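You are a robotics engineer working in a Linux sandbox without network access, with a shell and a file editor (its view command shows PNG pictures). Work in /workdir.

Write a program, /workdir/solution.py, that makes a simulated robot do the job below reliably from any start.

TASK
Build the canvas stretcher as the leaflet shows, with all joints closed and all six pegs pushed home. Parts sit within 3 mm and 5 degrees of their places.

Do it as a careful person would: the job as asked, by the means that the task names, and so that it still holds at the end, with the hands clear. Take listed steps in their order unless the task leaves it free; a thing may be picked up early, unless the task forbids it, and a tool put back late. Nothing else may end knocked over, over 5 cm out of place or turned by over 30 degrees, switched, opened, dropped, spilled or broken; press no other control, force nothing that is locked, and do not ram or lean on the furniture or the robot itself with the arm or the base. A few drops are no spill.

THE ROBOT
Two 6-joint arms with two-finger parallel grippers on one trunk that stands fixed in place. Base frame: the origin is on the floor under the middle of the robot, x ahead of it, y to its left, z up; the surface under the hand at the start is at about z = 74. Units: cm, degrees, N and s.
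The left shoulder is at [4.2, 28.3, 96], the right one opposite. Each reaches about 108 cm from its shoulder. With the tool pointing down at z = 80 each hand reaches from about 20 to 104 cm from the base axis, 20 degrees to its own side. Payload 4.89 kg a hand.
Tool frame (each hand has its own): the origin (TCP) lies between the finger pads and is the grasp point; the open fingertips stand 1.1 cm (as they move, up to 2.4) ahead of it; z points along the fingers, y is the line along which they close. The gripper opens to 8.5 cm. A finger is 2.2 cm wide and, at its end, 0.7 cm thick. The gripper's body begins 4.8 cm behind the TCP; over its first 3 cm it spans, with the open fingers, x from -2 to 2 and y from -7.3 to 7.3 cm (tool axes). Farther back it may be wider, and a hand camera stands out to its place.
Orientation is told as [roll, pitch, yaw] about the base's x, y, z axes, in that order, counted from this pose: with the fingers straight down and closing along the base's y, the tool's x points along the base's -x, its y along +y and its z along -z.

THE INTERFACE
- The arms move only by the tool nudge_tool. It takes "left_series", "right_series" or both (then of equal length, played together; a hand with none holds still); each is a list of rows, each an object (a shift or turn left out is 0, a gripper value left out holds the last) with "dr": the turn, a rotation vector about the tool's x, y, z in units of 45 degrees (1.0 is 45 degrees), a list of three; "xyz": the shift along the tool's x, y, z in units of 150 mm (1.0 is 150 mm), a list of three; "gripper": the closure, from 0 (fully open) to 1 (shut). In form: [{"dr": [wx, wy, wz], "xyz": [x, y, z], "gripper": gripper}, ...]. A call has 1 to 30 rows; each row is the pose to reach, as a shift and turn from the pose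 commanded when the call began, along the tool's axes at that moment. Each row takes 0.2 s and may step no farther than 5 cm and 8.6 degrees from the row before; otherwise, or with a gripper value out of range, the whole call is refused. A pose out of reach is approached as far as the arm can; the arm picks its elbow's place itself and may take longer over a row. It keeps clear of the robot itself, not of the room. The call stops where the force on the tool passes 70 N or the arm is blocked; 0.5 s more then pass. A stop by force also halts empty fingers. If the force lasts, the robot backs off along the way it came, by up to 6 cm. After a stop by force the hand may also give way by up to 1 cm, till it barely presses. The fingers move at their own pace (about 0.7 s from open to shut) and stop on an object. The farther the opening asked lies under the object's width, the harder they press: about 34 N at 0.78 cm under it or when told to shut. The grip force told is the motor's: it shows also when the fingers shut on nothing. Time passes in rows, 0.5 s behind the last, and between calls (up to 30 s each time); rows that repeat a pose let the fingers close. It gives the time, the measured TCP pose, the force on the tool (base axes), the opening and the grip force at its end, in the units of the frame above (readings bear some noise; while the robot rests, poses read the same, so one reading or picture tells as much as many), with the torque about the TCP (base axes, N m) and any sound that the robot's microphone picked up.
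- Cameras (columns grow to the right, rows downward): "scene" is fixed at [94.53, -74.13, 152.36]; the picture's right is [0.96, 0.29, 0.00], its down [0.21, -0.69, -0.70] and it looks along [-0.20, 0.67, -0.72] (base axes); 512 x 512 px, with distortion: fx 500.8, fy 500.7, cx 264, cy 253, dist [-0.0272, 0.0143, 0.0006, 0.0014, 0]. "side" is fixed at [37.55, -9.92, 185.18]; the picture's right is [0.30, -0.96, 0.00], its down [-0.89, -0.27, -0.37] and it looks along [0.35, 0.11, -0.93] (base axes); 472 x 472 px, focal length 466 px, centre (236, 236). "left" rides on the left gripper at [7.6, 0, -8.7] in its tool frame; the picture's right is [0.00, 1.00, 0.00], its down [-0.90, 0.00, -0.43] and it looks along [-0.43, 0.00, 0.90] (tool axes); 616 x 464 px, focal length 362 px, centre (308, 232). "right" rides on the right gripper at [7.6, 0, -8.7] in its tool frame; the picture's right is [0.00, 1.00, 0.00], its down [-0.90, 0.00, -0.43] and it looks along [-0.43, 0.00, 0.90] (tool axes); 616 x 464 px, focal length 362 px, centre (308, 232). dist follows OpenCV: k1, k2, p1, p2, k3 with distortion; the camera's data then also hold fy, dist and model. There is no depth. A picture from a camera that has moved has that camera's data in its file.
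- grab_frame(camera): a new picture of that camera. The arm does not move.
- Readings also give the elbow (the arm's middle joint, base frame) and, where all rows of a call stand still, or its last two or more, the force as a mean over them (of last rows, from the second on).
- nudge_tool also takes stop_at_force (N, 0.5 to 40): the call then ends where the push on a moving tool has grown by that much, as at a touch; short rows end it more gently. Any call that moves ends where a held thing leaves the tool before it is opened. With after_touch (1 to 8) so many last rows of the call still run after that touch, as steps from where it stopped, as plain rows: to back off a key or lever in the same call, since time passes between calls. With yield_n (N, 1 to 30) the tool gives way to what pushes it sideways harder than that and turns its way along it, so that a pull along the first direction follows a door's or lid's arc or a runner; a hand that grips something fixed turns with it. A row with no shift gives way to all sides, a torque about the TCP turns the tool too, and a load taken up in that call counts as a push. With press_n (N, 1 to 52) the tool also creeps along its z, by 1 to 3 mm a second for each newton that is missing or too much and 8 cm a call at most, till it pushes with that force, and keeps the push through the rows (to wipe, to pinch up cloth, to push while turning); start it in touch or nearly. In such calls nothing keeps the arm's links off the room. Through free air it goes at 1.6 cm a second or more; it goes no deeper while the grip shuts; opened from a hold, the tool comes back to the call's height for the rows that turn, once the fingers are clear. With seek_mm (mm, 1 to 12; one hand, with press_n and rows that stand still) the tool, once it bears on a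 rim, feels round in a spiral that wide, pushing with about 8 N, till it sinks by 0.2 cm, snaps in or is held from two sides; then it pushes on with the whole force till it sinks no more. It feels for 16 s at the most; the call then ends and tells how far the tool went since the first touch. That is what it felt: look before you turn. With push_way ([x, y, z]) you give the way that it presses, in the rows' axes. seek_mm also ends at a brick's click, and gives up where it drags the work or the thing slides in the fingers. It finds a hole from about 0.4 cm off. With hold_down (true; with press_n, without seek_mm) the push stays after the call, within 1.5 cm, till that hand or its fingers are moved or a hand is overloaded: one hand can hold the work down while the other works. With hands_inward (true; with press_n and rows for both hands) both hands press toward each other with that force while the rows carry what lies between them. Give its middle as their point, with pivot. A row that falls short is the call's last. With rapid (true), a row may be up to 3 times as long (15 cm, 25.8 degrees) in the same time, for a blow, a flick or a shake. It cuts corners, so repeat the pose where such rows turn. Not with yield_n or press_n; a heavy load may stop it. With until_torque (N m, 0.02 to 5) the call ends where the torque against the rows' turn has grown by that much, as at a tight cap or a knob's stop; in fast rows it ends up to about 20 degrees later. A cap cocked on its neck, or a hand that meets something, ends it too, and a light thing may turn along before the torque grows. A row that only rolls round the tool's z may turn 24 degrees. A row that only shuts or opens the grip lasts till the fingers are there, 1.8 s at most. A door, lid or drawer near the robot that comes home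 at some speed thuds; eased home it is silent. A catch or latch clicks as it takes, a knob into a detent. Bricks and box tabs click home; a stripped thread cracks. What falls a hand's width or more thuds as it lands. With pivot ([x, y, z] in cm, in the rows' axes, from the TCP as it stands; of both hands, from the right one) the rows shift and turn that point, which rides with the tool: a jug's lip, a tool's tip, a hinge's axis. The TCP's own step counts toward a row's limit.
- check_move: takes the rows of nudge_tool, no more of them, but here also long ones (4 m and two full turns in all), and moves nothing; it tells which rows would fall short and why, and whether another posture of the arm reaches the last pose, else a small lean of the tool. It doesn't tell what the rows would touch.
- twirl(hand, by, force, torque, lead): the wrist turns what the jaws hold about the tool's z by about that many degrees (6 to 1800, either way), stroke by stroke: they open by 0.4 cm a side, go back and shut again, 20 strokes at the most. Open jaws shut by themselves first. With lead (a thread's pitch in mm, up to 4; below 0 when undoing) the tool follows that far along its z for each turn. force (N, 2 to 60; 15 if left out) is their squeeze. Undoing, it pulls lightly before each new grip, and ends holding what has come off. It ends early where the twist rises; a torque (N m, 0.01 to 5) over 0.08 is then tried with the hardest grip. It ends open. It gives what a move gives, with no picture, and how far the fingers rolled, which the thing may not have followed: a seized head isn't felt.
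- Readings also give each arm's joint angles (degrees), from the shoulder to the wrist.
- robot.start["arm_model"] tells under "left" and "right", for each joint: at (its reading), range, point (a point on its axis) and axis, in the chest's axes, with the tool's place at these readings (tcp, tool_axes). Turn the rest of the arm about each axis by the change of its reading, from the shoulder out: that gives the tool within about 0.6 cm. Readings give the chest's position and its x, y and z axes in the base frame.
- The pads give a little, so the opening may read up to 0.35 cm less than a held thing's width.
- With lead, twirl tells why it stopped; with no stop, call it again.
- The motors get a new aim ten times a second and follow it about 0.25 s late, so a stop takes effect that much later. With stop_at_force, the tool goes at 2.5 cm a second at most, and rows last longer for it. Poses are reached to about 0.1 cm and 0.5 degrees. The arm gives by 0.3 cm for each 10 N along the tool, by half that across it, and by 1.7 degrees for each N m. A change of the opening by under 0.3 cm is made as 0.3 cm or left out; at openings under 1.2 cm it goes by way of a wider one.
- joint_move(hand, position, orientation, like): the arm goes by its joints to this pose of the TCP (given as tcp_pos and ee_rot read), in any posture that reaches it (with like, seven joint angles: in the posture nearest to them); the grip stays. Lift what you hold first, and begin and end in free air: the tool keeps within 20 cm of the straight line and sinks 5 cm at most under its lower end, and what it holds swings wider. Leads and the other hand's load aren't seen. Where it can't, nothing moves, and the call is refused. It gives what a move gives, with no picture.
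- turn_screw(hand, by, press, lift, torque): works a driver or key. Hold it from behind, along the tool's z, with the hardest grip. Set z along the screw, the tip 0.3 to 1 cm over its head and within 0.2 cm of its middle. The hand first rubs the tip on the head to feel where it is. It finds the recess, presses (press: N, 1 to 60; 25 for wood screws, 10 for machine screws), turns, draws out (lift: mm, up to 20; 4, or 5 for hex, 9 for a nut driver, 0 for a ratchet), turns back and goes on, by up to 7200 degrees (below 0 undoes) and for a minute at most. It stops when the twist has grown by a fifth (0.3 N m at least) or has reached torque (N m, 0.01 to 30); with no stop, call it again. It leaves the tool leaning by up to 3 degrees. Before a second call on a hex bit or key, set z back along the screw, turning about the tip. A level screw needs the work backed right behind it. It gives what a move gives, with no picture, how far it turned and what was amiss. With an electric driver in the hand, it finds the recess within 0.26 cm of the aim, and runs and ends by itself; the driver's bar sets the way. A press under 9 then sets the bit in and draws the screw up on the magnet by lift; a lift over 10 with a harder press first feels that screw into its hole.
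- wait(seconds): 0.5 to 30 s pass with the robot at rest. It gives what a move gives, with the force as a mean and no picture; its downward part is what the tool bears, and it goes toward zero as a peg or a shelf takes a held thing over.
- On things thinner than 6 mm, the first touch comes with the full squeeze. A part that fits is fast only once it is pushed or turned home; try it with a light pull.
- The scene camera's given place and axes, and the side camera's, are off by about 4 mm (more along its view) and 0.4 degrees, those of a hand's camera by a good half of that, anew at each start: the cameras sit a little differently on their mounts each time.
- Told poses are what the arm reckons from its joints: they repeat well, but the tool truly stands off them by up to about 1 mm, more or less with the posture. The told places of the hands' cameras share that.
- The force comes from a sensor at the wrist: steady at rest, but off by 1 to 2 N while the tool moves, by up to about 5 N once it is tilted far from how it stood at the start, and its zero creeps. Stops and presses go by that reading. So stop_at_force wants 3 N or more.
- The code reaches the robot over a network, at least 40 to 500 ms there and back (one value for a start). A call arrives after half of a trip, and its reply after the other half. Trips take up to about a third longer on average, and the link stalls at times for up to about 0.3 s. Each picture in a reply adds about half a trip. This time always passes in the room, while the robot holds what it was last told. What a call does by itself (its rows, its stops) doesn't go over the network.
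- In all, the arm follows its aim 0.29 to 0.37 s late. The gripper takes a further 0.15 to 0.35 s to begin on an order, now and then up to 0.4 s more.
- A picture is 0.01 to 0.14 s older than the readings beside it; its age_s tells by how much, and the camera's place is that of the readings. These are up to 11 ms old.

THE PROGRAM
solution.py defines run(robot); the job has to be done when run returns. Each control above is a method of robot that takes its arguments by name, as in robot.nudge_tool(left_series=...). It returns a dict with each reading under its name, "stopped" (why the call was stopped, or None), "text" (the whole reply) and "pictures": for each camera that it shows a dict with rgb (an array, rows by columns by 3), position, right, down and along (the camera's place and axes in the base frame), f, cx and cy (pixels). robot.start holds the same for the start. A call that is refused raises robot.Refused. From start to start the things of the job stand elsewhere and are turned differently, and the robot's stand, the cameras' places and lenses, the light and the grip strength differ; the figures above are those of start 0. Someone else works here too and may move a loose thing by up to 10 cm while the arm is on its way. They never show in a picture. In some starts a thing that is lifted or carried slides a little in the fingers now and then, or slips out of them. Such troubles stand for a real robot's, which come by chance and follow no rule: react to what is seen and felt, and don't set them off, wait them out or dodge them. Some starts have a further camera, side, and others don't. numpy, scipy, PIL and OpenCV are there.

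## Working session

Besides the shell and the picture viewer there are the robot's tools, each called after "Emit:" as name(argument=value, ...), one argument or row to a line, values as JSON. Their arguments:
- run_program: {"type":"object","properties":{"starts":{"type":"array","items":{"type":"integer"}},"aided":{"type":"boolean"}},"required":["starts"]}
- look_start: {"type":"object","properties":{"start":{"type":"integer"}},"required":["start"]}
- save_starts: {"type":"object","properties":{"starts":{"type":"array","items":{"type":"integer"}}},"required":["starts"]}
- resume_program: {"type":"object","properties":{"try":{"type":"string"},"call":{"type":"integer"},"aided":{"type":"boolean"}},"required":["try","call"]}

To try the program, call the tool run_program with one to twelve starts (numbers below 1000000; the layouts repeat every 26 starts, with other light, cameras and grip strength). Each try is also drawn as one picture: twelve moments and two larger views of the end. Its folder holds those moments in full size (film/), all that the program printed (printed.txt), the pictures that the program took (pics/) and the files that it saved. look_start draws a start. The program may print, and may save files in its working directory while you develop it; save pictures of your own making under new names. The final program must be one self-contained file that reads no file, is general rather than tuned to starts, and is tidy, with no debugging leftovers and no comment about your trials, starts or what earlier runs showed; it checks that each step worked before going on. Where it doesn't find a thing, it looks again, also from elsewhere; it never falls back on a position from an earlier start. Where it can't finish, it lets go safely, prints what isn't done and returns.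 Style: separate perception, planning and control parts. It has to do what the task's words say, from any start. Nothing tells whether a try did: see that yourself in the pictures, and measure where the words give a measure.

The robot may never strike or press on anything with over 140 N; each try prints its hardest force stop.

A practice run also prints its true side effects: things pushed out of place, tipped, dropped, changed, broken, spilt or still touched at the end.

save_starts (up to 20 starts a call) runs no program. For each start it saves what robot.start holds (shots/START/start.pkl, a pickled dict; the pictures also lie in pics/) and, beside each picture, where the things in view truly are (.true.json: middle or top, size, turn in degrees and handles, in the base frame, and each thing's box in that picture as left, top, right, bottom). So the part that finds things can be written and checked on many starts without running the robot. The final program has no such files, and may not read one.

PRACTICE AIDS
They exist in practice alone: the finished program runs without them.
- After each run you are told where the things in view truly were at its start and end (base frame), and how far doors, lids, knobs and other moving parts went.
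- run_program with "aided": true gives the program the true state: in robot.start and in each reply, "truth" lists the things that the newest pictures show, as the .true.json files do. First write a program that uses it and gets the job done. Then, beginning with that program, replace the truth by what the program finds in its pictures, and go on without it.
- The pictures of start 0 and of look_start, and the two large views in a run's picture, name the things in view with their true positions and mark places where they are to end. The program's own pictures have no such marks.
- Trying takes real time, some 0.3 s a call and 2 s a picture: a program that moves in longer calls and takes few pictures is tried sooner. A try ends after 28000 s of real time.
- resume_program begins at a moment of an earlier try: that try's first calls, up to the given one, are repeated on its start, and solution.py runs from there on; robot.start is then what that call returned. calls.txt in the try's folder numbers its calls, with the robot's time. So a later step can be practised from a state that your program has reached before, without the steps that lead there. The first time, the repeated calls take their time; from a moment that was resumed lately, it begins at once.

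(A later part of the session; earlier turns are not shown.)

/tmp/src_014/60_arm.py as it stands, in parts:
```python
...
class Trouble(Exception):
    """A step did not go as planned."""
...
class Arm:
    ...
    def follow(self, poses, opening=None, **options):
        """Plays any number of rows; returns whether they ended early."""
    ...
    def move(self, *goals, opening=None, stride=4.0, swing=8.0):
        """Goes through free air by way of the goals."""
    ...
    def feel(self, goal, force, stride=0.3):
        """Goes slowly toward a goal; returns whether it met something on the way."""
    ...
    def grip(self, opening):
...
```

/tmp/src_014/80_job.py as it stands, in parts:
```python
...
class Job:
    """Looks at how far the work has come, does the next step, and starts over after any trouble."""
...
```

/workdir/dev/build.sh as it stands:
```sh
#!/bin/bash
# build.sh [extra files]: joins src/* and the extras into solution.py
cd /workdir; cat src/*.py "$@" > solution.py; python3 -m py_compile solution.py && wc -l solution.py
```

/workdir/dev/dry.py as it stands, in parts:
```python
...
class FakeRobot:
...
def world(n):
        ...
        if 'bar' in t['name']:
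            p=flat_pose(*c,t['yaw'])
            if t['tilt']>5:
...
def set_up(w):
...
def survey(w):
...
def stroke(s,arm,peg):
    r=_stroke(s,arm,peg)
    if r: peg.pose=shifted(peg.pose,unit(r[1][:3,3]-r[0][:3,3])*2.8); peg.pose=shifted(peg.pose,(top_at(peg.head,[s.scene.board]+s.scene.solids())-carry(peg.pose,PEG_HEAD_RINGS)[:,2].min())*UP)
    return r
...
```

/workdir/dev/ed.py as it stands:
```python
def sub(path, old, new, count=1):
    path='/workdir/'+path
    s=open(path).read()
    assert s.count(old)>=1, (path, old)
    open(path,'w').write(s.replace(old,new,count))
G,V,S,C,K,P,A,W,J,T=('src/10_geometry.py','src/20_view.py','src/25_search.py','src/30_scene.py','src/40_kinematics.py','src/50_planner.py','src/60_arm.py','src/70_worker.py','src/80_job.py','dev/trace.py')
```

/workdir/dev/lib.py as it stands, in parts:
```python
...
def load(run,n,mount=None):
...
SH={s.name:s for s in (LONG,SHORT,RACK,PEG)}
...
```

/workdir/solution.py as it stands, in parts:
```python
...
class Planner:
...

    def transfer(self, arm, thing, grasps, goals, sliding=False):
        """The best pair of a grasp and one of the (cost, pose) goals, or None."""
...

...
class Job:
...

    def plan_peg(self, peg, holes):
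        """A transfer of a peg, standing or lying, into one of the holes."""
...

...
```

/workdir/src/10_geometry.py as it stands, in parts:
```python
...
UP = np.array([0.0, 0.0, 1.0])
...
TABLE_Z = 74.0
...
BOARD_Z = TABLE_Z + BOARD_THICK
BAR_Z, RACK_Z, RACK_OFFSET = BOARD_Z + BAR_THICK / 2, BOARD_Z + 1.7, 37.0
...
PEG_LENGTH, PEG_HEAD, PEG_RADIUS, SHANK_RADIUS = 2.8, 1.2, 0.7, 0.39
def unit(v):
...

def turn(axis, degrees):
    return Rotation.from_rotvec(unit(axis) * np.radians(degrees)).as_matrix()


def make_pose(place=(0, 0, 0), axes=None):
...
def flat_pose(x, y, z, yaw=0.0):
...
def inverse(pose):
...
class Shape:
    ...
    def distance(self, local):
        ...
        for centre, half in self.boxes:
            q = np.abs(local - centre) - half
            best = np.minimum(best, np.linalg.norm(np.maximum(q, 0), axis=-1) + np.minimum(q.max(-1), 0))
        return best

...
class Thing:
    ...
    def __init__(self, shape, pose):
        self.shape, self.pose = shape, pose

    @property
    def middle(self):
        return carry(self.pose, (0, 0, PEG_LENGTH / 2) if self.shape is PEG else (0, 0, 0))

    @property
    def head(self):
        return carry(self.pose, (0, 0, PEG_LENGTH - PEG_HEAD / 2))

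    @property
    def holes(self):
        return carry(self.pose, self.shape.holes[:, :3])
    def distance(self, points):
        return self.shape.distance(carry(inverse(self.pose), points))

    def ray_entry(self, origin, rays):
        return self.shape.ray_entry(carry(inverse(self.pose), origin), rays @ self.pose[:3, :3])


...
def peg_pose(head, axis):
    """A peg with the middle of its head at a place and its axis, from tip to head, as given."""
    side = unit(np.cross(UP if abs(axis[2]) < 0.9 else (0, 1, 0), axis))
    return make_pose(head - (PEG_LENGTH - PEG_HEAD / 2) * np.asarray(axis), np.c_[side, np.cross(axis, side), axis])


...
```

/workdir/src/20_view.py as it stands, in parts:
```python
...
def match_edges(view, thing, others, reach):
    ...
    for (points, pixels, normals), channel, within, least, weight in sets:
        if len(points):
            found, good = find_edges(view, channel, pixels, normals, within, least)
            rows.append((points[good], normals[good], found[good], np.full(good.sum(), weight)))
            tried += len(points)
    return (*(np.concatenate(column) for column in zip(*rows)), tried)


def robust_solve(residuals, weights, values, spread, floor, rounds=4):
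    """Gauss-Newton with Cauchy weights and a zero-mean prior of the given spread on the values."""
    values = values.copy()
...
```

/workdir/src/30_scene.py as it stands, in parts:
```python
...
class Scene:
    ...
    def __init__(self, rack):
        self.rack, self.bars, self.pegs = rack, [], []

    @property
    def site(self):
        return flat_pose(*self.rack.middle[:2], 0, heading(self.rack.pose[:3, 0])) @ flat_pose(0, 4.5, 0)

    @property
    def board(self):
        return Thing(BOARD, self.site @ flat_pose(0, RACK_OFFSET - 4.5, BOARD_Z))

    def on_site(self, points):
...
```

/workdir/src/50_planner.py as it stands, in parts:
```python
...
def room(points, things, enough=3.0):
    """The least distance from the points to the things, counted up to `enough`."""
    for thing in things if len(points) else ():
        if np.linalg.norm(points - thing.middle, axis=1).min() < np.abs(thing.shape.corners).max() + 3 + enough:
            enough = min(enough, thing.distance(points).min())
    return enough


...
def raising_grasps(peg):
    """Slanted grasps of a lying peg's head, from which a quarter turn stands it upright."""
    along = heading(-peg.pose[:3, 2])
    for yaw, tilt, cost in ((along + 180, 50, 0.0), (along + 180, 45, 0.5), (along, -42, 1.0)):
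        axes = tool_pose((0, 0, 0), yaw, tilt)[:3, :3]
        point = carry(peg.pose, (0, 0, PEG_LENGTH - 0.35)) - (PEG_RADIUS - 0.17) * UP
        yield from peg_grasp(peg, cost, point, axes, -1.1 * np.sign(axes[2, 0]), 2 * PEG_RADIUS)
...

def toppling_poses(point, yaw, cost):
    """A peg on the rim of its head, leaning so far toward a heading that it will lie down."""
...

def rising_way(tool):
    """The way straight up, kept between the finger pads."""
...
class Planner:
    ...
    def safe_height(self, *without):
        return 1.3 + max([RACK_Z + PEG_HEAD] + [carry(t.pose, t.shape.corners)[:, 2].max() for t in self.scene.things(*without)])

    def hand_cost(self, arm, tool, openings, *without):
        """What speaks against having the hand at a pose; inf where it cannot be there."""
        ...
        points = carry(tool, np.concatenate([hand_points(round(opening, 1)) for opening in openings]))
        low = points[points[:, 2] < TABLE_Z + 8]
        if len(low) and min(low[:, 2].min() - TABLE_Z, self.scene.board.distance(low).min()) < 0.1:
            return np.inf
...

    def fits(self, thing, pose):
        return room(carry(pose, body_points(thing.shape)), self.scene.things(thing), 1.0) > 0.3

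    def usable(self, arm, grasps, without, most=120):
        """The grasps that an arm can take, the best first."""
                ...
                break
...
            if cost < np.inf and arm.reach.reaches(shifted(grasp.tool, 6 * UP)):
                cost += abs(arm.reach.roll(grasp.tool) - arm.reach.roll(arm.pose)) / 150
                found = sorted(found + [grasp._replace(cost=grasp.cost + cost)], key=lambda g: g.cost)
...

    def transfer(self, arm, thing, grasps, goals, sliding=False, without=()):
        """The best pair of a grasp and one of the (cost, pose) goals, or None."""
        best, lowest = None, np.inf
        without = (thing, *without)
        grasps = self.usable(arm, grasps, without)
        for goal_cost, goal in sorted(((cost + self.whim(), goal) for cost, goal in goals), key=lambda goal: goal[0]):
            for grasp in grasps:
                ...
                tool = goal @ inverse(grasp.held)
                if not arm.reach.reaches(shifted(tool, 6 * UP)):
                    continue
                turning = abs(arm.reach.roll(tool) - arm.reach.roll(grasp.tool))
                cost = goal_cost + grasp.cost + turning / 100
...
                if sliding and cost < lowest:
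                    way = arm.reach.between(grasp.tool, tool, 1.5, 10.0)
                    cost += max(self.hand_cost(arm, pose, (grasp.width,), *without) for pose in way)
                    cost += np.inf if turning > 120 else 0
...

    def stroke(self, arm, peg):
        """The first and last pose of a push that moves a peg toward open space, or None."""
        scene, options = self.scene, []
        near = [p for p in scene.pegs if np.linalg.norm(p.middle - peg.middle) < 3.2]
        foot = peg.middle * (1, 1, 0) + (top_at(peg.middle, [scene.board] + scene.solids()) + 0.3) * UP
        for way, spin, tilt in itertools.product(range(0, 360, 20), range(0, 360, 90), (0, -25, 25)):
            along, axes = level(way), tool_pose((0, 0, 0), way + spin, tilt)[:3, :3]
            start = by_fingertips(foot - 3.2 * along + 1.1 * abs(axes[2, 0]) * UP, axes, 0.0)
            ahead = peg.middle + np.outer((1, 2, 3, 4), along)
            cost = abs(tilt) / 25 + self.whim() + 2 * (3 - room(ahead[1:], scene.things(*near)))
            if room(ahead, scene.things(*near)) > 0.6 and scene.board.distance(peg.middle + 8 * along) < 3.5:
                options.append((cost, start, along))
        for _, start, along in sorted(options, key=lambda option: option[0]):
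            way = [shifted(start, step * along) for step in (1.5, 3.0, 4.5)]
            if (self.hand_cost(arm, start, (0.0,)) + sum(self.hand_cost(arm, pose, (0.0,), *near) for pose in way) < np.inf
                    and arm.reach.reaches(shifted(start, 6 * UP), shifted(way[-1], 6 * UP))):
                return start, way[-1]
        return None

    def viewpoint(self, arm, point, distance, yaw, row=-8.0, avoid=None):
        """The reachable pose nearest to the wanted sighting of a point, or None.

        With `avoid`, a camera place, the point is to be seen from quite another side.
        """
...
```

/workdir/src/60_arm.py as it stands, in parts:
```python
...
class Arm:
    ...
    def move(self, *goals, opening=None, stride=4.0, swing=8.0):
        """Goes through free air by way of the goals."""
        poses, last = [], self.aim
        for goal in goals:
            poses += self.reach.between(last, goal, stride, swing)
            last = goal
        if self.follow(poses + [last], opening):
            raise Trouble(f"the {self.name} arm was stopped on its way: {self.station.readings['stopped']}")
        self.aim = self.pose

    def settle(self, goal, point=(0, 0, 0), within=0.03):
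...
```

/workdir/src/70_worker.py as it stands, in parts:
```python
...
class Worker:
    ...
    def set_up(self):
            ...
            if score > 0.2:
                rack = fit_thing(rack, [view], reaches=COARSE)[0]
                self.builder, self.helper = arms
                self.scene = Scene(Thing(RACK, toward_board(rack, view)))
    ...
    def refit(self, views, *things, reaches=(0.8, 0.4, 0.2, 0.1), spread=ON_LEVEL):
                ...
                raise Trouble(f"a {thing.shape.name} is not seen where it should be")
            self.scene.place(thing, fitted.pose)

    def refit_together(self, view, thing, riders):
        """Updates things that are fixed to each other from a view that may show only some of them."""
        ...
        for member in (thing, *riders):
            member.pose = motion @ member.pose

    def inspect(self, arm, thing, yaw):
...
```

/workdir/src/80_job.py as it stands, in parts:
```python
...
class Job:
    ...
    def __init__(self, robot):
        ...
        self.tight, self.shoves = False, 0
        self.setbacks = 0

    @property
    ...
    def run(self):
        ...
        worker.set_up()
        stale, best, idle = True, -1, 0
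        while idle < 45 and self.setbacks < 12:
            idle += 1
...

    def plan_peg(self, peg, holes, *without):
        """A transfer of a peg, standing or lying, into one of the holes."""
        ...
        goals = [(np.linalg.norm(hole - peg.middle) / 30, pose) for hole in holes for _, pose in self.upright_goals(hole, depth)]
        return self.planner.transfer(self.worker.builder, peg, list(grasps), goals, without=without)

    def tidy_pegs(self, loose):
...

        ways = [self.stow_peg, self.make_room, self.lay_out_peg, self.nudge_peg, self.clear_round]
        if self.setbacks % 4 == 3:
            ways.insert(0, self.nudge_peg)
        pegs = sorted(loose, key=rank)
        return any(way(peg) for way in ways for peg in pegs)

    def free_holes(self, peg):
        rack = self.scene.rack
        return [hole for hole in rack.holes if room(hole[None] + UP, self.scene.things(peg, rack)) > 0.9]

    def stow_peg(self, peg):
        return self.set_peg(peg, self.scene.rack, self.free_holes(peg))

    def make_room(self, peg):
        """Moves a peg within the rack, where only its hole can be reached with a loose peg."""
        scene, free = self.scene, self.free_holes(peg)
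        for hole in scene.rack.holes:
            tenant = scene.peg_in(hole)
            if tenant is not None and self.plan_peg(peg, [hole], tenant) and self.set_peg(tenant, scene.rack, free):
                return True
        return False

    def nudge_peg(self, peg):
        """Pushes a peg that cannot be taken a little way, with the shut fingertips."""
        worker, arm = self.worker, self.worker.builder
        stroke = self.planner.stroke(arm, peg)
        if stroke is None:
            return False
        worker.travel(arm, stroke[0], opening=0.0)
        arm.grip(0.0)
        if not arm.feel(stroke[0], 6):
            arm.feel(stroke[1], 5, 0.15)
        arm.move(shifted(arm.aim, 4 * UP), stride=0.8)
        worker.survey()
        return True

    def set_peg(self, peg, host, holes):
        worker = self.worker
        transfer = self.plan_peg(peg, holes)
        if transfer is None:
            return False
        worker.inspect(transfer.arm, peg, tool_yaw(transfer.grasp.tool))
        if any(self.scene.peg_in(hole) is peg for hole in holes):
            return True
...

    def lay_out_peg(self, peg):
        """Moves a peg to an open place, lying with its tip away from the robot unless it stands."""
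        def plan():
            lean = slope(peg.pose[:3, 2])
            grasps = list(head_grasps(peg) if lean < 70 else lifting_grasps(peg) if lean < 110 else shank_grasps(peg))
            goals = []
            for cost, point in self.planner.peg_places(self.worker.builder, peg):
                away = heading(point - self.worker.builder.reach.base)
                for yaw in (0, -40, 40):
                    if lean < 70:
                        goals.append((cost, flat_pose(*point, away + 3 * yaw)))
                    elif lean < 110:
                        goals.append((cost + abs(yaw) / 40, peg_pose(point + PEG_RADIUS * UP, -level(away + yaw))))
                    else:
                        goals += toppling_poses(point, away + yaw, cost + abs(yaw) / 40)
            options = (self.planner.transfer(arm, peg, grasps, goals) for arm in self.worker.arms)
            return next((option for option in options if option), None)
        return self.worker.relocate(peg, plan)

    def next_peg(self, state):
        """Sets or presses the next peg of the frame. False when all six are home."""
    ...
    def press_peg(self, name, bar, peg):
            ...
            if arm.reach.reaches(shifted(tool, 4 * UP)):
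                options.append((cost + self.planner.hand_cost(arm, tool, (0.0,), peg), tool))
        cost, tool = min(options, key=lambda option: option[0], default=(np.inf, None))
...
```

```bash
cd /workdir/dev; cat > /tmp/e.py <<'E'
from ed import *
sub('dev/dry.py',"p=flat_pose(*c,t['yaw'])","p=flat_pose(*c,t['yaw']+90*('long' in t['name']))")
sub(G,'''            q = np.abs(local - centre) - half
            best = np.minimum(best, np.linalg.norm(np.maximum(q, 0), axis=-1) + np.minimum(q.max(-1), 0))
''','''            x, y, z = (np.abs(local[..., i] - centre[i]) - half[i] for i in range(3))
            outside = np.sqrt(np.maximum(x, 0) ** 2 + np.maximum(y, 0) ** 2 + np.maximum(z, 0) ** 2)
            best = np.minimum(best, outside + np.minimum(np.maximum(np.maximum(x, y), z), 0))
''')
sub(G,'''def turn(axis, degrees):''','''def cross(a, b):
    return np.array([a[1] * b[2] - a[2] * b[1], a[2] * b[0] - a[0] * b[2], a[0] * b[1] - a[1] * b[0]])


def turn(axis, degrees):''')
s=open('/workdir/'+K).read().replace('np.cross(','cross('); open('/workdir/'+K,'w').write(s)
sub(P,'''    for thing in things if len(points) else ():
        if np.linalg.norm(points - thing.middle, axis=1).min() < np.abs(thing.shape.corners).max() + 3 + enough:
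            enough = min(enough, thing.distance(points).min())
    return enough
''','''    if len(points):
        columns = np.ascontiguousarray(points.T)
        low, high = columns.min(1), columns.max(1)
        for thing in things:
            least, most = thing.bounds
            if (least - high).max() < enough and (low - most).max() < enough:
                enough = min(enough, thing.distance(points).min())
    return enough
''')
sub(G,'''        self.shape, self.pose = shape, pose

''','''        self.shape, self.pose = shape, pose

    @property
    def pose(self):
        return self._pose

    @pose.setter
    def pose(self, pose):
        corners = carry(pose, self.shape.corners)
        self._pose, self._inverse, self.bounds = pose, inverse(pose), (corners.min(0), corners.max(0))

''')
sub(G,'''self.shape.distance(carry(inverse(self.pose), points))''','''self.shape.distance(carry(self._inverse, points))''')
sub(G,'''self.shape.ray_entry(carry(inverse(self.pose), origin)''','''self.shape.ray_entry(carry(self._inverse, origin)''')
sub(P,'''max([RACK_Z + PEG_HEAD] + [carry(t.pose, t.shape.corners)[:, 2].max() for t in self.scene.things(*without)])''','''max([RACK_Z + PEG_HEAD] + [thing.bounds[1][2] for thing in self.scene.things(*without)])''')
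sub(C,'''        self.rack, self.bars, self.pegs = rack, [], []

    @property
    def site(self):
        return flat_pose(*self.rack.middle[:2], 0, heading(self.rack.pose[:3, 0])) @ flat_pose(0, 4.5, 0)

    @property
    def board(self):
        return Thing(BOARD, self.site @ flat_pose(0, RACK_OFFSET - 4.5, BOARD_Z))
''','''        self.rack, self.bars, self.pegs = rack, [], []

    @property
    def site(self):
        return self.rack.pose @ make_pose((0, 4.5, -RACK_Z))

    @property
    def board(self):
        return Thing(BOARD, self.rack.pose @ make_pose((0, RACK_OFFSET, BOARD_Z - RACK_Z)))
''')
sub(W,'''                rack = fit_thing(rack, [view], reaches=COARSE)[0]
''','''                rack = laid_flat(fit_thing(rack, [view], reaches=COARSE)[0])
''')
sub(W,'''            self.scene.place(thing, fitted.pose)

    def refit_together''','''            self.scene.place(thing, laid_flat(fitted).pose)

    def refit_together''')
sub(W,'''            member.pose = motion @ member.pose
''','''            member.pose = laid_flat(Thing(member.shape, motion @ member.pose)).pose
''')
sub(P,'''        low = points[points[:, 2] < TABLE_Z + 8]
''','''        low = points[points[:, 2] < self.safe_height() + 1.0]
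''')
sub(P,'''        grasps = self.usable(arm, grasps, without)
''','''        grasps, known = self.usable(arm, grasps, without), {}
''')
sub(P,'''                if not arm.reach.reaches(shifted(tool, 6 * UP)):
                    continue
                turning = abs(arm.reach.roll(tool) - arm.reach.roll(grasp.tool))
                cost = goal_cost + grasp.cost + turning / 100
                cost += self.hand_cost(arm, tool, (grasp.opening, grasp.width), *without)
''','''                key = (grasp.opening, *np.round(100 * tool[:3]).flat)
                if key not in known:
                    known[key] = self.standing_cost(arm, tool, grasp, without)
                if goal_cost + grasp.cost + known[key] >= lowest:
                    continue
                turning = abs(arm.reach.roll(tool) - arm.reach.roll(grasp.tool))
                cost = goal_cost + grasp.cost + known[key] + turning / 100
''')
sub(P,'''            cost = self.hand_cost(arm, grasp.tool, (grasp.opening, grasp.width), *without)
            if cost < np.inf and arm.reach.reaches(shifted(grasp.tool, 6 * UP)):
''','''            cost = self.standing_cost(arm, grasp.tool, grasp, without)
            if cost < np.inf:
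''')
sub(P,'''    def fits(self, thing, pose):''','''    def standing_cost(self, arm, tool, grasp, without):
        """The cost of coming down to a pose from above, and of opening or closing the hand there."""
        if not arm.reach.reaches(shifted(tool, 6 * UP)):
            return np.inf
        return self.hand_cost(arm, tool, (grasp.opening, grasp.width), *without)

    def fits(self, thing, pose):''')
E
PYTHONPATH=. python /tmp/e.py; grep -n "\.pose\[.*\] *[-+]\?= " ../src/*.py; export OMP_NUM_THREADS=1; timeout 400 python -m cProfile -s tottime dry.py 1 | head -16 | cut -c1-130
```

```text
1 OK cpu 20 {'park': 1} {} []
         12657390 function calls (12640344 primitive calls) in 20.653 seconds

   Ordered by: internal time

   ncalls  tottime  percall  cumtime  percall filename:lineno(function)
   125348    1.635    0.000    1.669    0.000 <string>:64(carry)
   135585    1.455    0.000    4.189    0.000 <string>:1048(_wrist)
   755657    1.305    0.000    1.305    0.000 {method 'reduce' of 'numpy.ufunc' objects}
   306752    1.052    0.000    1.767    0.000 _linalg.py:2623(norm)
    34222    0.938    0.000    1.601    0.000 <string>:134(distance)
   229695    0.796    0.000    2.280    0.000 <string>:35(unit)
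    88535    0.745    0.000    1.609    0.000 <string>:44(turn)
   141358    0.631    0.000    1.193    0.000 <string>:60(inverse)
    15486    0.615    0.000    8.676    0.001 <string>:1280(hand_cost)
   315895    0.599    0.000    0.829    0.000 _twodim_base_impl.py:176(eye)
```

```bash
cd /workdir/dev; export OMP_NUM_THREADS=1; (timeout 570 python dry.py $(seq 0 2 25) > /tmp/d1.txt 2>&1 &  timeout 570 python dry.py $(seq 1 2 25) > /tmp/d2.txt 2>&1; wait); cat /tmp/d1.txt /tmp/d2.txt | sort -n | cut -c1-260
```

```text
0 OK cpu 13 {'park': 1} {} []
1 OK cpu 13 {'park': 1} {} []
2 OK cpu 12 {'park': 1} {} []
3 OK cpu 11 {} {} []
4 OK cpu 19 {'lay_out_peg': 28, 'nudge_peg': 2, 'park': 1} {} []
5 OK cpu 12 {'park': 1} {} []
6 OK cpu 11 {} {} []
7 OK cpu 11 {'park': 1} {} []
8 OK cpu 13 {} {} []
9 OK cpu 12 {} {} []
10 OK cpu 14 {'park': 1} {} []
11 OK cpu 17 {'lay_out_peg': 1, 'park': 1} {} []
12 OK cpu 12 {'park': 2} {} []
13 OK cpu 13 {} {} []
14 OK cpu 11 {} {} []
15 OK cpu 10 {'park': 1} {} []
16 OK cpu 11 {'park': 1} {} []
17 OK cpu 10 {} {} []
18 OK cpu 12 {'park': 2} {} []
19 OK cpu 11 {'park': 1} {} []
20 OK cpu 11 {'park': 1} {} []
21 FAIL 3 short bars to join, the second long bar to join, 6 pegs to push home cpu 17 {'lay_out_peg': 45} {} []
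22 OK cpu 9 {} {} []
23 OK cpu 10 {} {} []
24 OK cpu 12 {'park': 1} {} []
25 OK cpu 13 {'park': 1} {} []
```

```bash
cd /workdir/dev; grep -E "take|nudge" /tmp/dry_4.txt | sed -n 4,12p;  grep -E "take|nudge" /tmp/dry_21.txt | sed -n 1,10p; cat > t11.py <<'E'
from dry import *
import dry
n=int(sys.argv[1]); dry.RNG=np.random.default_rng(n); ST.update(n=n,warn=[],calls=0,time=0,step='',rate=0,slip=False,count={})
job=Job(FakeRobot(n)); ST['w']=job.worker; job.worker.set_up(); sc=job.scene; arm=job.worker.builder; pl=job.planner
T=[Thing(SH[a],b) for a,b in pickle.load(open(f'/tmp/dry_{n}.pkl','rb'))]; sc.bars=T[1:6]; sc.pegs=T[6:]
peg=Progress(sc).loose_pegs()[0]; print(peg.middle,peg.pose[:3,2],[b.middle.round(1) for b in sc.bars])
G=list(raising_grasps(peg)); print('grasp side',[round(pl.standing_cost(arm,g.tool,g,(peg,)),1) for g in G],[round(arm.reach.roll(g.tool)) for g in G])
for hole in sc.rack.holes:
    for g in G[::2]:
        o=''
        for _,goal in job.upright_goals(hole,0.75):
            t=goal@inverse(g.held)
            o+='R' if arm.reach.spare(shifted(t,6*UP))<0 else 'W' if not arm.reach.reaches(t) else 'c' if pl.hand_cost(arm,t,(g.opening,),peg)==np.inf else '.'
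        print(hole[:2],sc.peg_in(hole) is None,o,round(slope(-t[:3,2])))
E
python t11.py 21
```

```text
    take right peg [ 74.9 -41.   76.3] -> [ 78.  -45.5  75.3] cost 3.8 lean 12 w 1.4
    take right peg [ 94.3 -51.3  74.7] -> [ 86.2 -33.3  75.6] cost 4.3 lean 0 w 2.8
    take right peg [ 84.8 -33.4  75.6] -> [ 83.1 -14.8  75.6] cost 0.6 lean 0 w 1.4
    take right peg [ 81.8 -15.2  75.6] -> [ 80.1 -14.7  75.6] cost 0.6 lean 0 w 1.4
    take right peg [ 78.8 -15.2  75.6] -> [ 83.1 -14.8  75.6] cost 0.6 lean 0 w 1.4
    take right peg [ 81.8 -15.2  75.6] -> [ 80.1 -14.7  75.6] cost 0.6 lean 0 w 1.4
    take right peg [ 78.8 -15.2  75.6] -> [ 83.1 -14.8  75.6] cost 0.6 lean 0 w 1.4
    take right peg [ 81.8 -15.2  75.6] -> [ 80.1 -14.7  75.6] cost 0.6 lean 0 w 1.4
    take right peg [ 78.8 -15.2  75.6] -> [ 83.1 -14.8  75.6] cost 0.6 lean 0 w 1.4
    take right peg [ 69.6 -20.   76.3] -> [ 78.  -35.5  75.3] cost 0.3 lean 0 w 1.4
    take right peg [ 70.5 -10.9  76.3] -> [ 84.  -35.5  75.3] cost 0.2 lean 0 w 1.4
    take right peg [ 85.8 -14.9  76.3] -> [ 90.  -35.5  75.3] cost 0.0 lean 0 w 1.4
    take right peg [ 72.4 -15.1  76.3] -> [ 78.  -40.5  75.3] cost 0.3 lean 0 w 1.4
    take right peg [ 75.4 -17.7  76.3] -> [ 84.  -40.5  75.3] cost 0.0 lean 0 w 1.4
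    take right peg [ 72.  -41.8  76.3] -> [ 76.6 -15.9  77.2] cost 2.3 lean 20 w 0.78
    take right peg [ 76.  -16.1  75.6] -> [ 86.1 -15.8  75.6] cost 0.6 lean 0 w 1.4
    take right peg [ 84.8 -16.3  75.6] -> [ 86.1 -12.7  75.6] cost 0.6 lean 0 w 1.4
    take right peg [ 84.8 -13.2  75.6] -> [86.  -9.7 75.6] cost 0.6 lean 0 w 1.4
    take right peg [ 84.7 -10.2  75.6] -> [86.  -6.6 75.6] cost 0.6 lean 0 w 1.4
[ 84.742 -10.2    75.6  ] [-0.927 -0.374  0.   ] [array([ 84. , -25. ,  75.8]), array([88.3,  0. , 75.8]), array([77. , 26.3, 75.8]), array([83.7, 36. , 75.8]), array([94. , 29. , 75.8])]
grasp side [inf, inf, inf, inf, 0.0, 0.0] [-172, -172, -172, -172, 9, 9]
[ 78.  -40.5] False .................RRR.... 40
[ 78.  -40.5] False ................RRRRR... 45
[ 78.  -40.5] False cccccWWcccccccccRRRRRccc 48
[ 78.  -35.5] False .................RRR.... 40
[ 78.  -35.5] False ................RRRRR... 45
[ 78.  -35.5] False cccccWWcccccccccRRRRRccc 48
[ 84.  -40.5] False ...............RRRRRRR.. 40
[ 84.  -40.5] False ...............RRRRRRR.. 45
[ 84.  -40.5] False cccccWWcccccccRRRRRRRRcc 48
[ 84.  -35.5] False ...............RRRRRRR.. 40
[ 84.  -35.5] False ...............RRRRRRRR. 45
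[ 84.  -35.5] False cccccWWccccccccRRRRRRRRc 48
[ 90.  -40.5] True ..............RRRRRRRRR. 40
[ 90.  -40.5] True .............RRRRRRRRRRR 45
[ 90.  -40.5] True cccccWWccccccRRRRRRRRRRR 48
[ 90.  -35.5] False ..............RRRRRRRRRR 40
[ 90.  -35.5] False ..............RRRRRRRRRR 45
[ 90.  -35.5] False cccccWWcccccccRRRRRRRRRR 48
```

```bash
cd /workdir/dev; cat > /tmp/e.py <<'E'
from ed import *
sub('dev/dry.py',">215:",">175:")
sub(P,'''    along = heading(-peg.pose[:3, 2])
    for yaw, tilt, cost in ((along + 180, 50, 0.0), (along + 180, 45, 0.5), (along, -42, 1.0)):
        axes = tool_pose((0, 0, 0), yaw, tilt)[:3, :3]
''','''    for tilt, cost in ((50, 0.0), (45, 0.5)):
        axes = tool_pose((0, 0, 0), heading(peg.pose[:3, 2]), tilt)[:3, :3]
''')
s=open('/workdir/'+J).read()
a=s.index('    def lay_out_peg(self, peg):'); b=s.index('    def next_peg(')
s=s[:a]+'''    def lay_out_peg(self, peg):
        """Moves a peg to an open place from which it can be stood in the rack."""
        def plan():
            lean, builder = slope(peg.pose[:3, 2]), self.worker.builder
            if lean < 70:
                grasps = list(head_grasps(peg))
                goals = [(cost, flat_pose(*point, yaw)) for cost, point in self.planner.peg_places(builder, peg)
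                         for yaw in (0, 120, 240)]
            elif lean < 110:
                grasps, goals = list(lifting_grasps(peg)), self.planner.lying_places(builder, peg)
            else:
                grasps = list(shank_grasps(peg))
                goals = [(cost, pose) for cost, lying in self.planner.lying_places(builder, peg) for pose in toppling_poses(lying)]
            options = (self.planner.transfer(arm, peg, grasps, goals) for arm in self.worker.arms)
            return next((option for option in options if option), None)
        return self.worker.relocate(peg, plan)

'''+s[b:]
open('/workdir/'+J,'w').write(s)
s=open('/workdir/'+P).read()
a=s.index('def toppling_poses('); b=s.index('def rising_way(')
s=s[:a]+'''def toppling_poses(lying):
    """A peg on the rim of its head, leaning so far that it will fall into a lying pose."""
    axis = -np.cos(np.radians(50)) * UP + np.sin(np.radians(50)) * lying[:3, 2]
    pose = peg_pose(Thing(PEG, lying).head + 0.16 * UP + 0.3 * lying[:3, 2], axis)
    return [pose @ flat_pose(0, 0, 0, spin) for spin in range(0, 360, 15)]


'''+s[b:]
open('/workdir/'+P,'w').write(s)
sub(P,'''    def stroke(self''','''    def lying_places(self, arm, peg):
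        """Poses in which a peg lies in the open so that the arm can raise it, as (cost, pose)."""
        places = []
        for (cost, point), yaw in itertools.product(self.peg_places(arm, peg), (-110, -80, -55, 55, 80, 110)):
            lying = Thing(PEG, peg_pose(point + PEG_RADIUS * UP, -level(heading(point - arm.reach.base) + yaw)))
            raising = min(self.standing_cost(arm, grasp.tool, grasp, (peg,)) + grasp.cost for grasp in raising_grasps(lying))
            if raising < np.inf:
                places.append((cost + raising, lying.pose))
        return sorted(places, key=lambda place: place[0])[:40]

    def stroke(self''')
E
PYTHONPATH=. python /tmp/e.py; export OMP_NUM_THREADS=1; (timeout 570 python dry.py -s 0.2 4 21 $(seq 26 2 65) > /tmp/d1.txt 2>&1 &  timeout 570 python dry.py -s 0.2 11 $(seq 27 2 65) > /tmp/d2.txt 2>&1; wait); cat /tmp/d1.txt /tmp/d2.txt | sort -n | sed "s/'//g; s/_peg//g" | cut -c1-230
```

```text
4 OK cpu 18 {lay_out: 2, nudge: 2, park: 1} {slip: 2} []
11 OK cpu 21 {lay_out: 2, park: 1} {slip: 6} []
21 FAIL 5 pegs to push home cpu 26 {lay_out: 3, park: 2, nudge: 42} {slip: 6} []
26 OK cpu 17 {park: 1} {slip: 2} []
27 OK cpu 20 {park: 1} {slip: 5} [LOAD HITS bring [85.3 -3.9 78.7]]
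28 OK cpu 25 {lay_out: 2, park: 1} {slip: 6} [LOAD HITS bring [69.   7.8 78.7]]
29 OK cpu 22 {lay_out: 2} {slip: 5} []
30 FAIL 1 pegs to push home cpu 36 {nudge: 2, lay_out: 1, park: 1} {slip: 3, no peg can be brought to the next hole: 12} []
31 OK cpu 17 {park: 1} {slip: 3} []
32 OK cpu 16 {lay_out: 1} {slip: 4} []
33 OK cpu 17 {park: 1} {slip: 2} []
34 FAIL 6 pegs to push home cpu 20 {nudge: 39, make_room: 1, lay_out: 3} {slip: 4} []
35 FAIL 3 short bars to join, the second long bar to join, 6 pegs to push home cpu 15 {lay_out: 3, nudge: 40} {slip: 4} []
36 OK cpu 26 {make_room: 11, lay_out: 1, park: 1} {slip: 7} [REACH right [ 29.1 -69.4  83. ] -1.2 100 set, REACH right [ 29.  -69.7  83.1] -1.7 101 set, REACH right [ 28.9 -70.   83.2] -2.0 101 set]
37 FAIL 3 short bars to join, the second long bar to join, 6 pegs to push home cpu 15 {make_room: 1, nudge: 41} {slip: 4} []
38 OK cpu 20 {park: 4, lay_out: 1} {slip: 7} []
39 OK cpu 14 {lay_out: 1} {slip: 2} []
40 OK cpu 21 {lay_out: 3} {slip: 4} []
41 FAIL 6 pegs to push home cpu 23 {lay_out: 3, park: 1, make_room: 2, nudge: 37} {slip: 5} []
42 OK cpu 18 {park: 1, lay_out: 1} {slip: 4} []
43 FAIL 1 pegs to push home cpu 25 {nudge: 19} {slip: 5, no peg can be brought to the next hole: 9} []
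44 OK cpu 14 {park: 3} {slip: 1} []
45 OK cpu 14 {park: 1} {slip: 2} []
46 FAIL 3 short bars to join, the second long bar to join, 6 pegs to push home cpu 11 {nudge: 42} {slip: 3} []
47 OK cpu 21 {lay_out: 4, park: 1, nudge: 1} {slip: 3} []
48 OK cpu 19 {lay_out: 3} {slip: 5} []
49 OK cpu 21 {lay_out: 1, nudge: 11, make_room: 1} {slip: 6} []
50 OK cpu 14 {park: 2} {slip: 3} []
51 OK cpu 14 {park: 1} {slip: 2} [LOAD HITS bring [77.6  9.5 78.7]]
52 OK cpu 24 {lay_out: 5, park: 2} {slip: 7} []
53 FAIL 3 pegs to push home cpu 36 {lay_out: 4, park: 2, nudge: 43} {slip: 11} [LOAD HITS lay_out [ 79.6 -43.9  80.5]]
54 FAIL 3 short bars to join, the second long bar to join, 6 pegs to push home cpu 15 {lay_out: 2, nudge: 41} {slip: 4} []
55 OK cpu 17 {} {slip: 6} []
56 OK cpu 14 {lay_out: 1, nudge: 1, park: 1} {slip: 1} []
57 OK cpu 13 {park: 1} {slip: 2} []
58 OK cpu 19 {lay_out: 2} {slip: 4} []
59 FAIL 3 short bars to join, the second long bar to join, 6 pegs to push home cpu 15 {nudge: 42} {slip: 3} []
60 FAIL 3 short bars to join, the second long bar to join, 6 pegs to push home cpu 16 {make_room: 1, lay_out: 1, nudge: 41} {slip: 4} []
61 OK cpu 14 {} {slip: 3} []
62 OK cpu 15 {park: 1} {slip: 1} []
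63 FAIL 1 pegs to push home cpu 30 {lay_out: 1, clear_round: 1, park: 1, nudge: 1} {slip: 9, no peg can be brought to the next hole: 12} []
64 OK cpu 16 {lay_out: 2, park: 2} {slip: 3} []
65 OK cpu 18 {lay_out: 2} {slip: 4} []
```

```bash
cd /workdir/dev; for n in 46 59 60 54 37 34 21; do echo "== $n"; grep -E "SLIP|> nudge" /tmp/dry_$n.txt | grep -B1 -A3 -m1 "> nudge" | tr '\n' ';'; echo; done; for n in 30 43 63 36; do echo "== $n"; grep -E "SLIP|> nudge|take|clear" /tmp/dry_$n.txt | tail -n 4 | cut -c1-120; done; grep -h -B3 "LOAD HITS" /tmp/dry_{27,51,53}.txt | cut -c1-120
```

```text
== 46
  SLIP peg [ 84.5 -36.9  77.3] [0.4 0.9 0. ]; > nudge_peg [ 69.3 -32.3  76.3]; > nudge_peg [ 66.7 -33.3  74.7]; > nudge_peg [ 67.2 -36.   74.7]; > nudge_peg [ 81.1 -44.4  76.3];
== 59
  SLIP peg [ 85.6 -39.5  77.3] [-0.3  0.9  0. ]; > nudge_peg [ 80.2 -20.5  75.6]; > nudge_peg [ 93.2 -49.3  76.3]; > nudge_peg [ 91.1 -47.5  73.8]; > nudge_peg [ 93.2 -45.7  73.8];
== 60
  SLIP peg [ 78.2 -29.1  75.6] [-0.8 -0.7  0. ]; > nudge_peg [ 78.2 -29.1  75.6]; > nudge_peg [ 80.8 -28.1  75.6]; > nudge_peg [ 79.4 -25.7  75.6]; > nudge_peg [ 77.3 -23.9  75.6];
== 54
  SLIP peg [ 73.4 -15.8  75.6] [ 0.5 -0.9  0. ]; > nudge_peg [ 78.7 -41.   77.3]; > nudge_peg [ 76.6 -42.8  75.6]; > nudge_peg [ 73.4 -15.8  75.6]; > nudge_peg [ 76.6 -42.8  75.6];
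== 37
  SLIP peg [ 83.4 -29.1  75.6] [ 0.8 -0.6  0. ]; > nudge_peg [ 73.7 -29.6  76.3]; > nudge_peg [ 76.3 -30.6  76.3]; > nudge_peg [ 86.  -26.8  77.4]; > nudge_peg [ 73.7 -29.6  76.3];
== 34
  SLIP peg [ 75.8 -34.2  77.3] [-0.9 -0.3  0. ]; > nudge_peg [ 75.8 -34.2  77.3];  SLIP peg [ 75.1 -34.1  77.3] [-0.6 -0.8  0. ];  SLIP peg [ 78.2 -27.7  77.4] [0.7 0.7 0. ]; > nudge_peg [ 78.2 -27.7  77.4];
== 21
  SLIP peg [ 79.  -20.5  75.6] [-0.4  0.9  0. ]; > nudge_peg [ 79.  -20.5  75.6]; > nudge_peg [ 78.5 -23.3  75.6]; > nudge_peg [ 77.1 -25.7  75.6]; > nudge_peg [ 78.5 -23.3  75.6];
== 30
 > clear_round [ 97.1 -51.3  74.7]
 > nudge_peg [ 97.1 -51.3  74.7]
 > nudge_peg [ 97.1 -51.3  74.7]
 > clear_round [ 97.1 -51.3  74.7]
== 43
 > clear_round [ 62.8 -37.3  74.7]
 > nudge_peg [ 62.8 -37.3  74.7]
 > nudge_peg [ 62.8 -37.3  74.7]
 > clear_round [ 62.8 -37.3  74.7]
== 63
 > clear_round [ 69.9 -28.2  75.6]
 > nudge_peg [ 69.9 -28.2  75.6]
 > nudge_peg [ 69.9 -28.2  75.6]
 > clear_round [ 69.9 -28.2  75.6]
== 36
    take right peg [ 38.5 -81.7  76.4] -> [ 46.3 -84.2  75.4] cost 3.1 lean 0 w 1.4
    take right peg [ 30.8 -81.   76.4] -> [ 51.5 -60.2  75.4] cost 3.1 lean 0 w 1.4
    take right peg [ 26.5 -76.7  76.4] -> [ 42.1 -50.8  75.4] cost 3.1 lean 0 w 1.4
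    take right peg [ 35.  -85.2  76.4] -> [ 60.9 -69.7  75.4] cost 3.1 lean 0 w 1.4
Looking again: slip
 > bring [80.7  0.  75.8]
    take right short bar [80.7  0.  75.8] -> [ 85.6 -16.8  75.8] cost 3.1 lean 0 w 3.4
  WARN LOAD HITS bring [85.3 -3.9 78.7]
--
Looking again: slip
 > bring [77.1  8.1 75.8]
    take right short bar [77.1  8.1 75.8] -> [ 79.  -16.8  75.8] cost 1.6 lean 0 w 3.4
  WARN LOAD HITS bring [77.6  9.5 78.7]
--
 > lay_out_peg [ 68.5 -35.1  75.6]
 > lay_out_peg [ 79.6 -43.1  76.3]
    take right peg [ 79.6 -43.1  76.3] -> [78.5  2.8 77.2] cost 6.1 lean 20 w 0.78
  WARN LOAD HITS lay_out_peg [ 79.6 -43.9  80.5]
```

```bash
cd /workdir/dev; cat > /tmp/e.py <<'E'
from ed import *
s=open('/workdir/'+P).read()
a=s.index('    def stroke(self'); b=s.index('    def viewpoint(')
s=s[:a]+'''    def stroke(self, arm, peg):
        """The first and last pose of a stroke over a peg's top that draws it toward open space, or None."""
        scene, options = self.scene, []
        top = peg.head * (1, 1, 0) + peg.bounds[1][2] * UP
        walls = scene.things(peg) + [scene.board] * bool(peg.middle[2] < BOARD_Z)
        for along in map(level, range(0, 360, 15)):
            ahead = peg.middle + np.outer((1.5, 3.0, 6.0), along)
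            outside = np.abs(scene.on_site(ahead[-1])[0]) - max(15.0, abs(scene.on_site(peg.middle)[0]))
            free = room(ahead[:1], walls) + room(ahead[1:2], walls)
            stretch = max(0.0, -arm.reach.spare(tool_pose(ahead[1] + 8 * UP, 0)))
            if outside < 1.0:
                options.append((self.whim() + stretch / 2 - free - 0.5 * abs(along @ peg.pose[:3, 2]), along))
        for _, along in sorted(options, key=lambda option: option[0]):
            for tilt, spin, corner in itertools.product((0, -20, 20, -35, 35), (0, 180, 90, -90), (0, -0.6, 0.6)):
                axes = tool_pose((0, 0, 0), heading(along) + spin, tilt)[:3, :3]
                start = by_fingertips(top, axes, 0.0, -1.1 * np.sign(axes[2, 0]) if tilt else corner)
                way = [shifted(start, step * along) for step in (0.0, 1.5, 3.0)]
                touched = [p for p in scene.pegs if np.linalg.norm(p.middle - peg.middle) < 2.5]
                if all(self.standing_cost(arm, pose, (0.0,), touched) < np.inf for pose in way):
                    return way[0], way[-1]
        return None

'''+s[b:]
open('/workdir/'+P,'w').write(s)
sub(P,'''    def standing_cost(self, arm, tool, grasp, without):
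        """The cost of coming down to a pose from above, and of opening or closing the hand there."""''','''    def standing_cost(self, arm, tool, openings, without):
        """The cost of coming down to a pose from above, and of having the hand there at these openings."""''')
sub(P,'''self.hand_cost(arm, tool, (grasp.opening, grasp.width), *without)

    def fits''','''self.hand_cost(arm, tool, openings, without)

    def fits''')
sub(P,'''def hand_cost(self, arm, tool, openings, *without):''','''def hand_cost(self, arm, tool, openings, without):''')
sub(P,'''self.standing_cost(arm, grasp.tool, grasp, without)''','''self.standing_cost(arm, grasp.tool, (grasp.opening, grasp.width), [thing])''')
sub(P,'''def usable(self, arm, grasps, without, most=120):''','''def usable(self, arm, thing, grasps, most=120):''')
sub(P,'''        without = (thing, *without)
        grasps, known = self.usable(arm, grasps, without), {}''','''        grasps, known = self.usable(arm, thing, grasps), {}''')
sub(P,'''goals, sliding=False, without=()):''','''goals, sliding=False):''')
sub(P,'''self.standing_cost(arm, tool, grasp, without)''','''self.standing_cost(arm, tool, (grasp.opening, grasp.width), [thing])''')
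sub(P,'''(grasp.width,), *without) for pose in way)''','''(grasp.width,), [thing]) for pose in way)''')
sub(P,'''            raising = min(self.standing_cost(arm, grasp.tool, grasp, (peg,)) + grasp.cost for grasp in raising_grasps(lying))
''','''            raising = min(self.standing_cost(arm, grasp.tool, (grasp.opening,), [peg]) + grasp.cost
                          for grasp in raising_grasps(lying))
''')
sub(J,'''    def plan_peg(self, peg, holes, *without):''','''    def plan_peg(self, peg, holes):''')
sub(J,''', goals, without=without)''',''', goals)''')
sub(J,'''self.planner.hand_cost(arm, tool, (0.0,), peg)''','''self.planner.hand_cost(arm, tool, (0.0,), [peg])''')
s=open('/workdir/'+J).read()
a=s.index('        ways = [self.stow_peg'); b=s.index('    def free_holes(')
s=s[:a]+'''        pegs = sorted(loose, key=rank)
        stubborn = [peg for peg in pegs if sum(np.linalg.norm(peg.middle - place) < 1.5 for place in self.mishaps) > 1]
        ways = (self.stow_peg, self.make_room, self.lay_out_peg, self.nudge_peg, self.clear_round)
        for way, peg in [(self.nudge_peg, peg) for peg in stubborn] + list(itertools.product(ways, pegs)):
            self.mishaps.append(peg.middle)
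            done = way(peg)
            self.mishaps.pop()
            if done:
                return True
        return False

'''+s[b:]
a=s.index('    def make_room('); b=s.index('    def set_peg(')
s=s[:a]+'''    def make_room(self, peg):
        """Moves a peg within the rack, where only its hole can be reached with a loose peg."""
        scene = self.scene
        for hole, free in itertools.product(scene.rack.holes, self.free_holes(peg)):
            tenant = scene.peg_in(hole)
            if tenant is not None:
                pose, tenant.pose = tenant.pose, shifted(tenant.pose, free - hole)
                helps, tenant.pose = self.plan_peg(peg, [hole]), pose
                if helps and self.set_peg(tenant, scene.rack, [free]):
                    return True
        return False

    def nudge_peg(self, peg):
        """Draws a peg that cannot be taken a little way along, under the shut fingertips."""
        worker, arm = self.worker, self.worker.builder
        stroke = self.planner.stroke(arm, peg)
        if stroke is None:
            return False
        self.mishaps = [peg.middle]
        start, end = stroke
        worker.travel(arm, start, opening=0.0)
        arm.grip(0.0)
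        arm.feel(shifted(start, -0.8 * UP), 4, 0.2)
        arm.move(shifted(arm.aim, -0.12 * UP))
        arm.feel(shifted(arm.aim, end[:3, 3] - start[:3, 3]), 6, 0.15)
        arm.move(shifted(arm.aim, 4 * UP), stride=0.8)
        worker.survey()
        return True

'''+s[b:]
open('/workdir/'+J,'w').write(s)
sub(J,'''        self.setbacks = 0
''','''        self.mishaps = []
''')
sub(J,'''        stale, best, idle = True, -1, 0
        while idle < 45 and self.setbacks < 12:''','''        stale, best, idle, setbacks = True, -1, 0, 0
        while idle < 45 and setbacks < 12:''')
s=open('/workdir/'+J).read().replace('self.setbacks','setbacks'); open('/workdir/'+J,'w').write(s)
sub(A,'''        poses, last = [], self.aim
        for goal in goals:
            poses += self.reach.between(last, goal, stride, swing)
            last = goal
        if self.follow(poses + [last], opening):
            raise Trouble(f"the {self.name} arm was stopped on its way: {self.station.readings['stopped']}")
        self.aim = self.pose
''','''        way = [self.aim]
        for goal in goals:
            way += self.reach.between(way[-1], goal, stride, swing)
        if self.follow(way[1:] + way[-1:], opening):
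            reason = self.station.readings["stopped"] or "out of reach"
            nearest = int(np.argmin([difference(pose, self.aim)[0] for pose in way]))
            self.follow(self.reach.between(self.aim, way[max(0, nearest - 2)], 2.0, 6.0))
            raise Trouble(f"the {self.name} arm was stopped on its way: {reason}")
        self.aim = self.pose
''')
sub('dev/dry.py','''unit(r[1][:3,3]-r[0][:3,3])*2.8)''','''unit(r[1][:3,3]-r[0][:3,3])*1.6)''')
E
PYTHONPATH=. python /tmp/e.py; export OMP_NUM_THREADS=1; (timeout 570 python dry.py -s 0.2 4 21 $(seq 26 2 73) > /tmp/d1.txt 2>&1 &  timeout 570 python dry.py -s 0.2 11 $(seq 27 2 73) > /tmp/d2.txt 2>&1; wait); cat /tmp/d1.txt /tmp/d2.txt | sort -n | sed "s/'//g; s/_peg//g" | grep -E "FAIL|nudge|make_room|clear|REACH|HAND|Error" | cut -c1-230; cat /tmp/d1.txt /tmp/d2.txt | grep -c OK
```

```text
4 OK cpu 17 {lay_out: 2, nudge: 2, park: 1} {slip: 2} []
30 OK cpu 20 {nudge: 3, lay_out: 3, park: 2} {slip: 4} []
34 OK cpu 16 {nudge: 1, lay_out: 2} {slip: 4} []
35 OK cpu 21 {lay_out: 4, nudge: 1, make_room: 1} {slip: 7} []
36 OK cpu 25 {lay_out: 3, park: 1, nudge: 1} {slip: 9} []
37 OK cpu 22 {make_room: 1, lay_out: 5, park: 2} {slip: 9} []
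47 OK cpu 18 {lay_out: 4, park: 1, nudge: 1} {slip: 3} []
53 OK cpu 32 {lay_out: 9, park: 2, nudge: 1} {slip: 16} []
56 OK cpu 13 {lay_out: 1, nudge: 1, park: 1} {slip: 1} []
60 OK cpu 22 {make_room: 2, lay_out: 3, nudge: 1} {slip: 12} []
63 OK cpu 18 {lay_out: 1, nudge: 2, park: 1} {slip: 6} []
73 OK cpu 22 {lay_out: 6, nudge: 3, park: 2} {slip: 8} []
51
```

```bash
cd /workdir; dev/build.sh dev/trace.py; python -c "import ast;ast.parse(open('solution.py').read())"; rm -rf runs/00* runs/012* ; du -sh runs; df -h . | tail -1
```

```text
2384 solution.py
2.4G	runs
/dev/vda        252G  3.9G   78G   5% /
```

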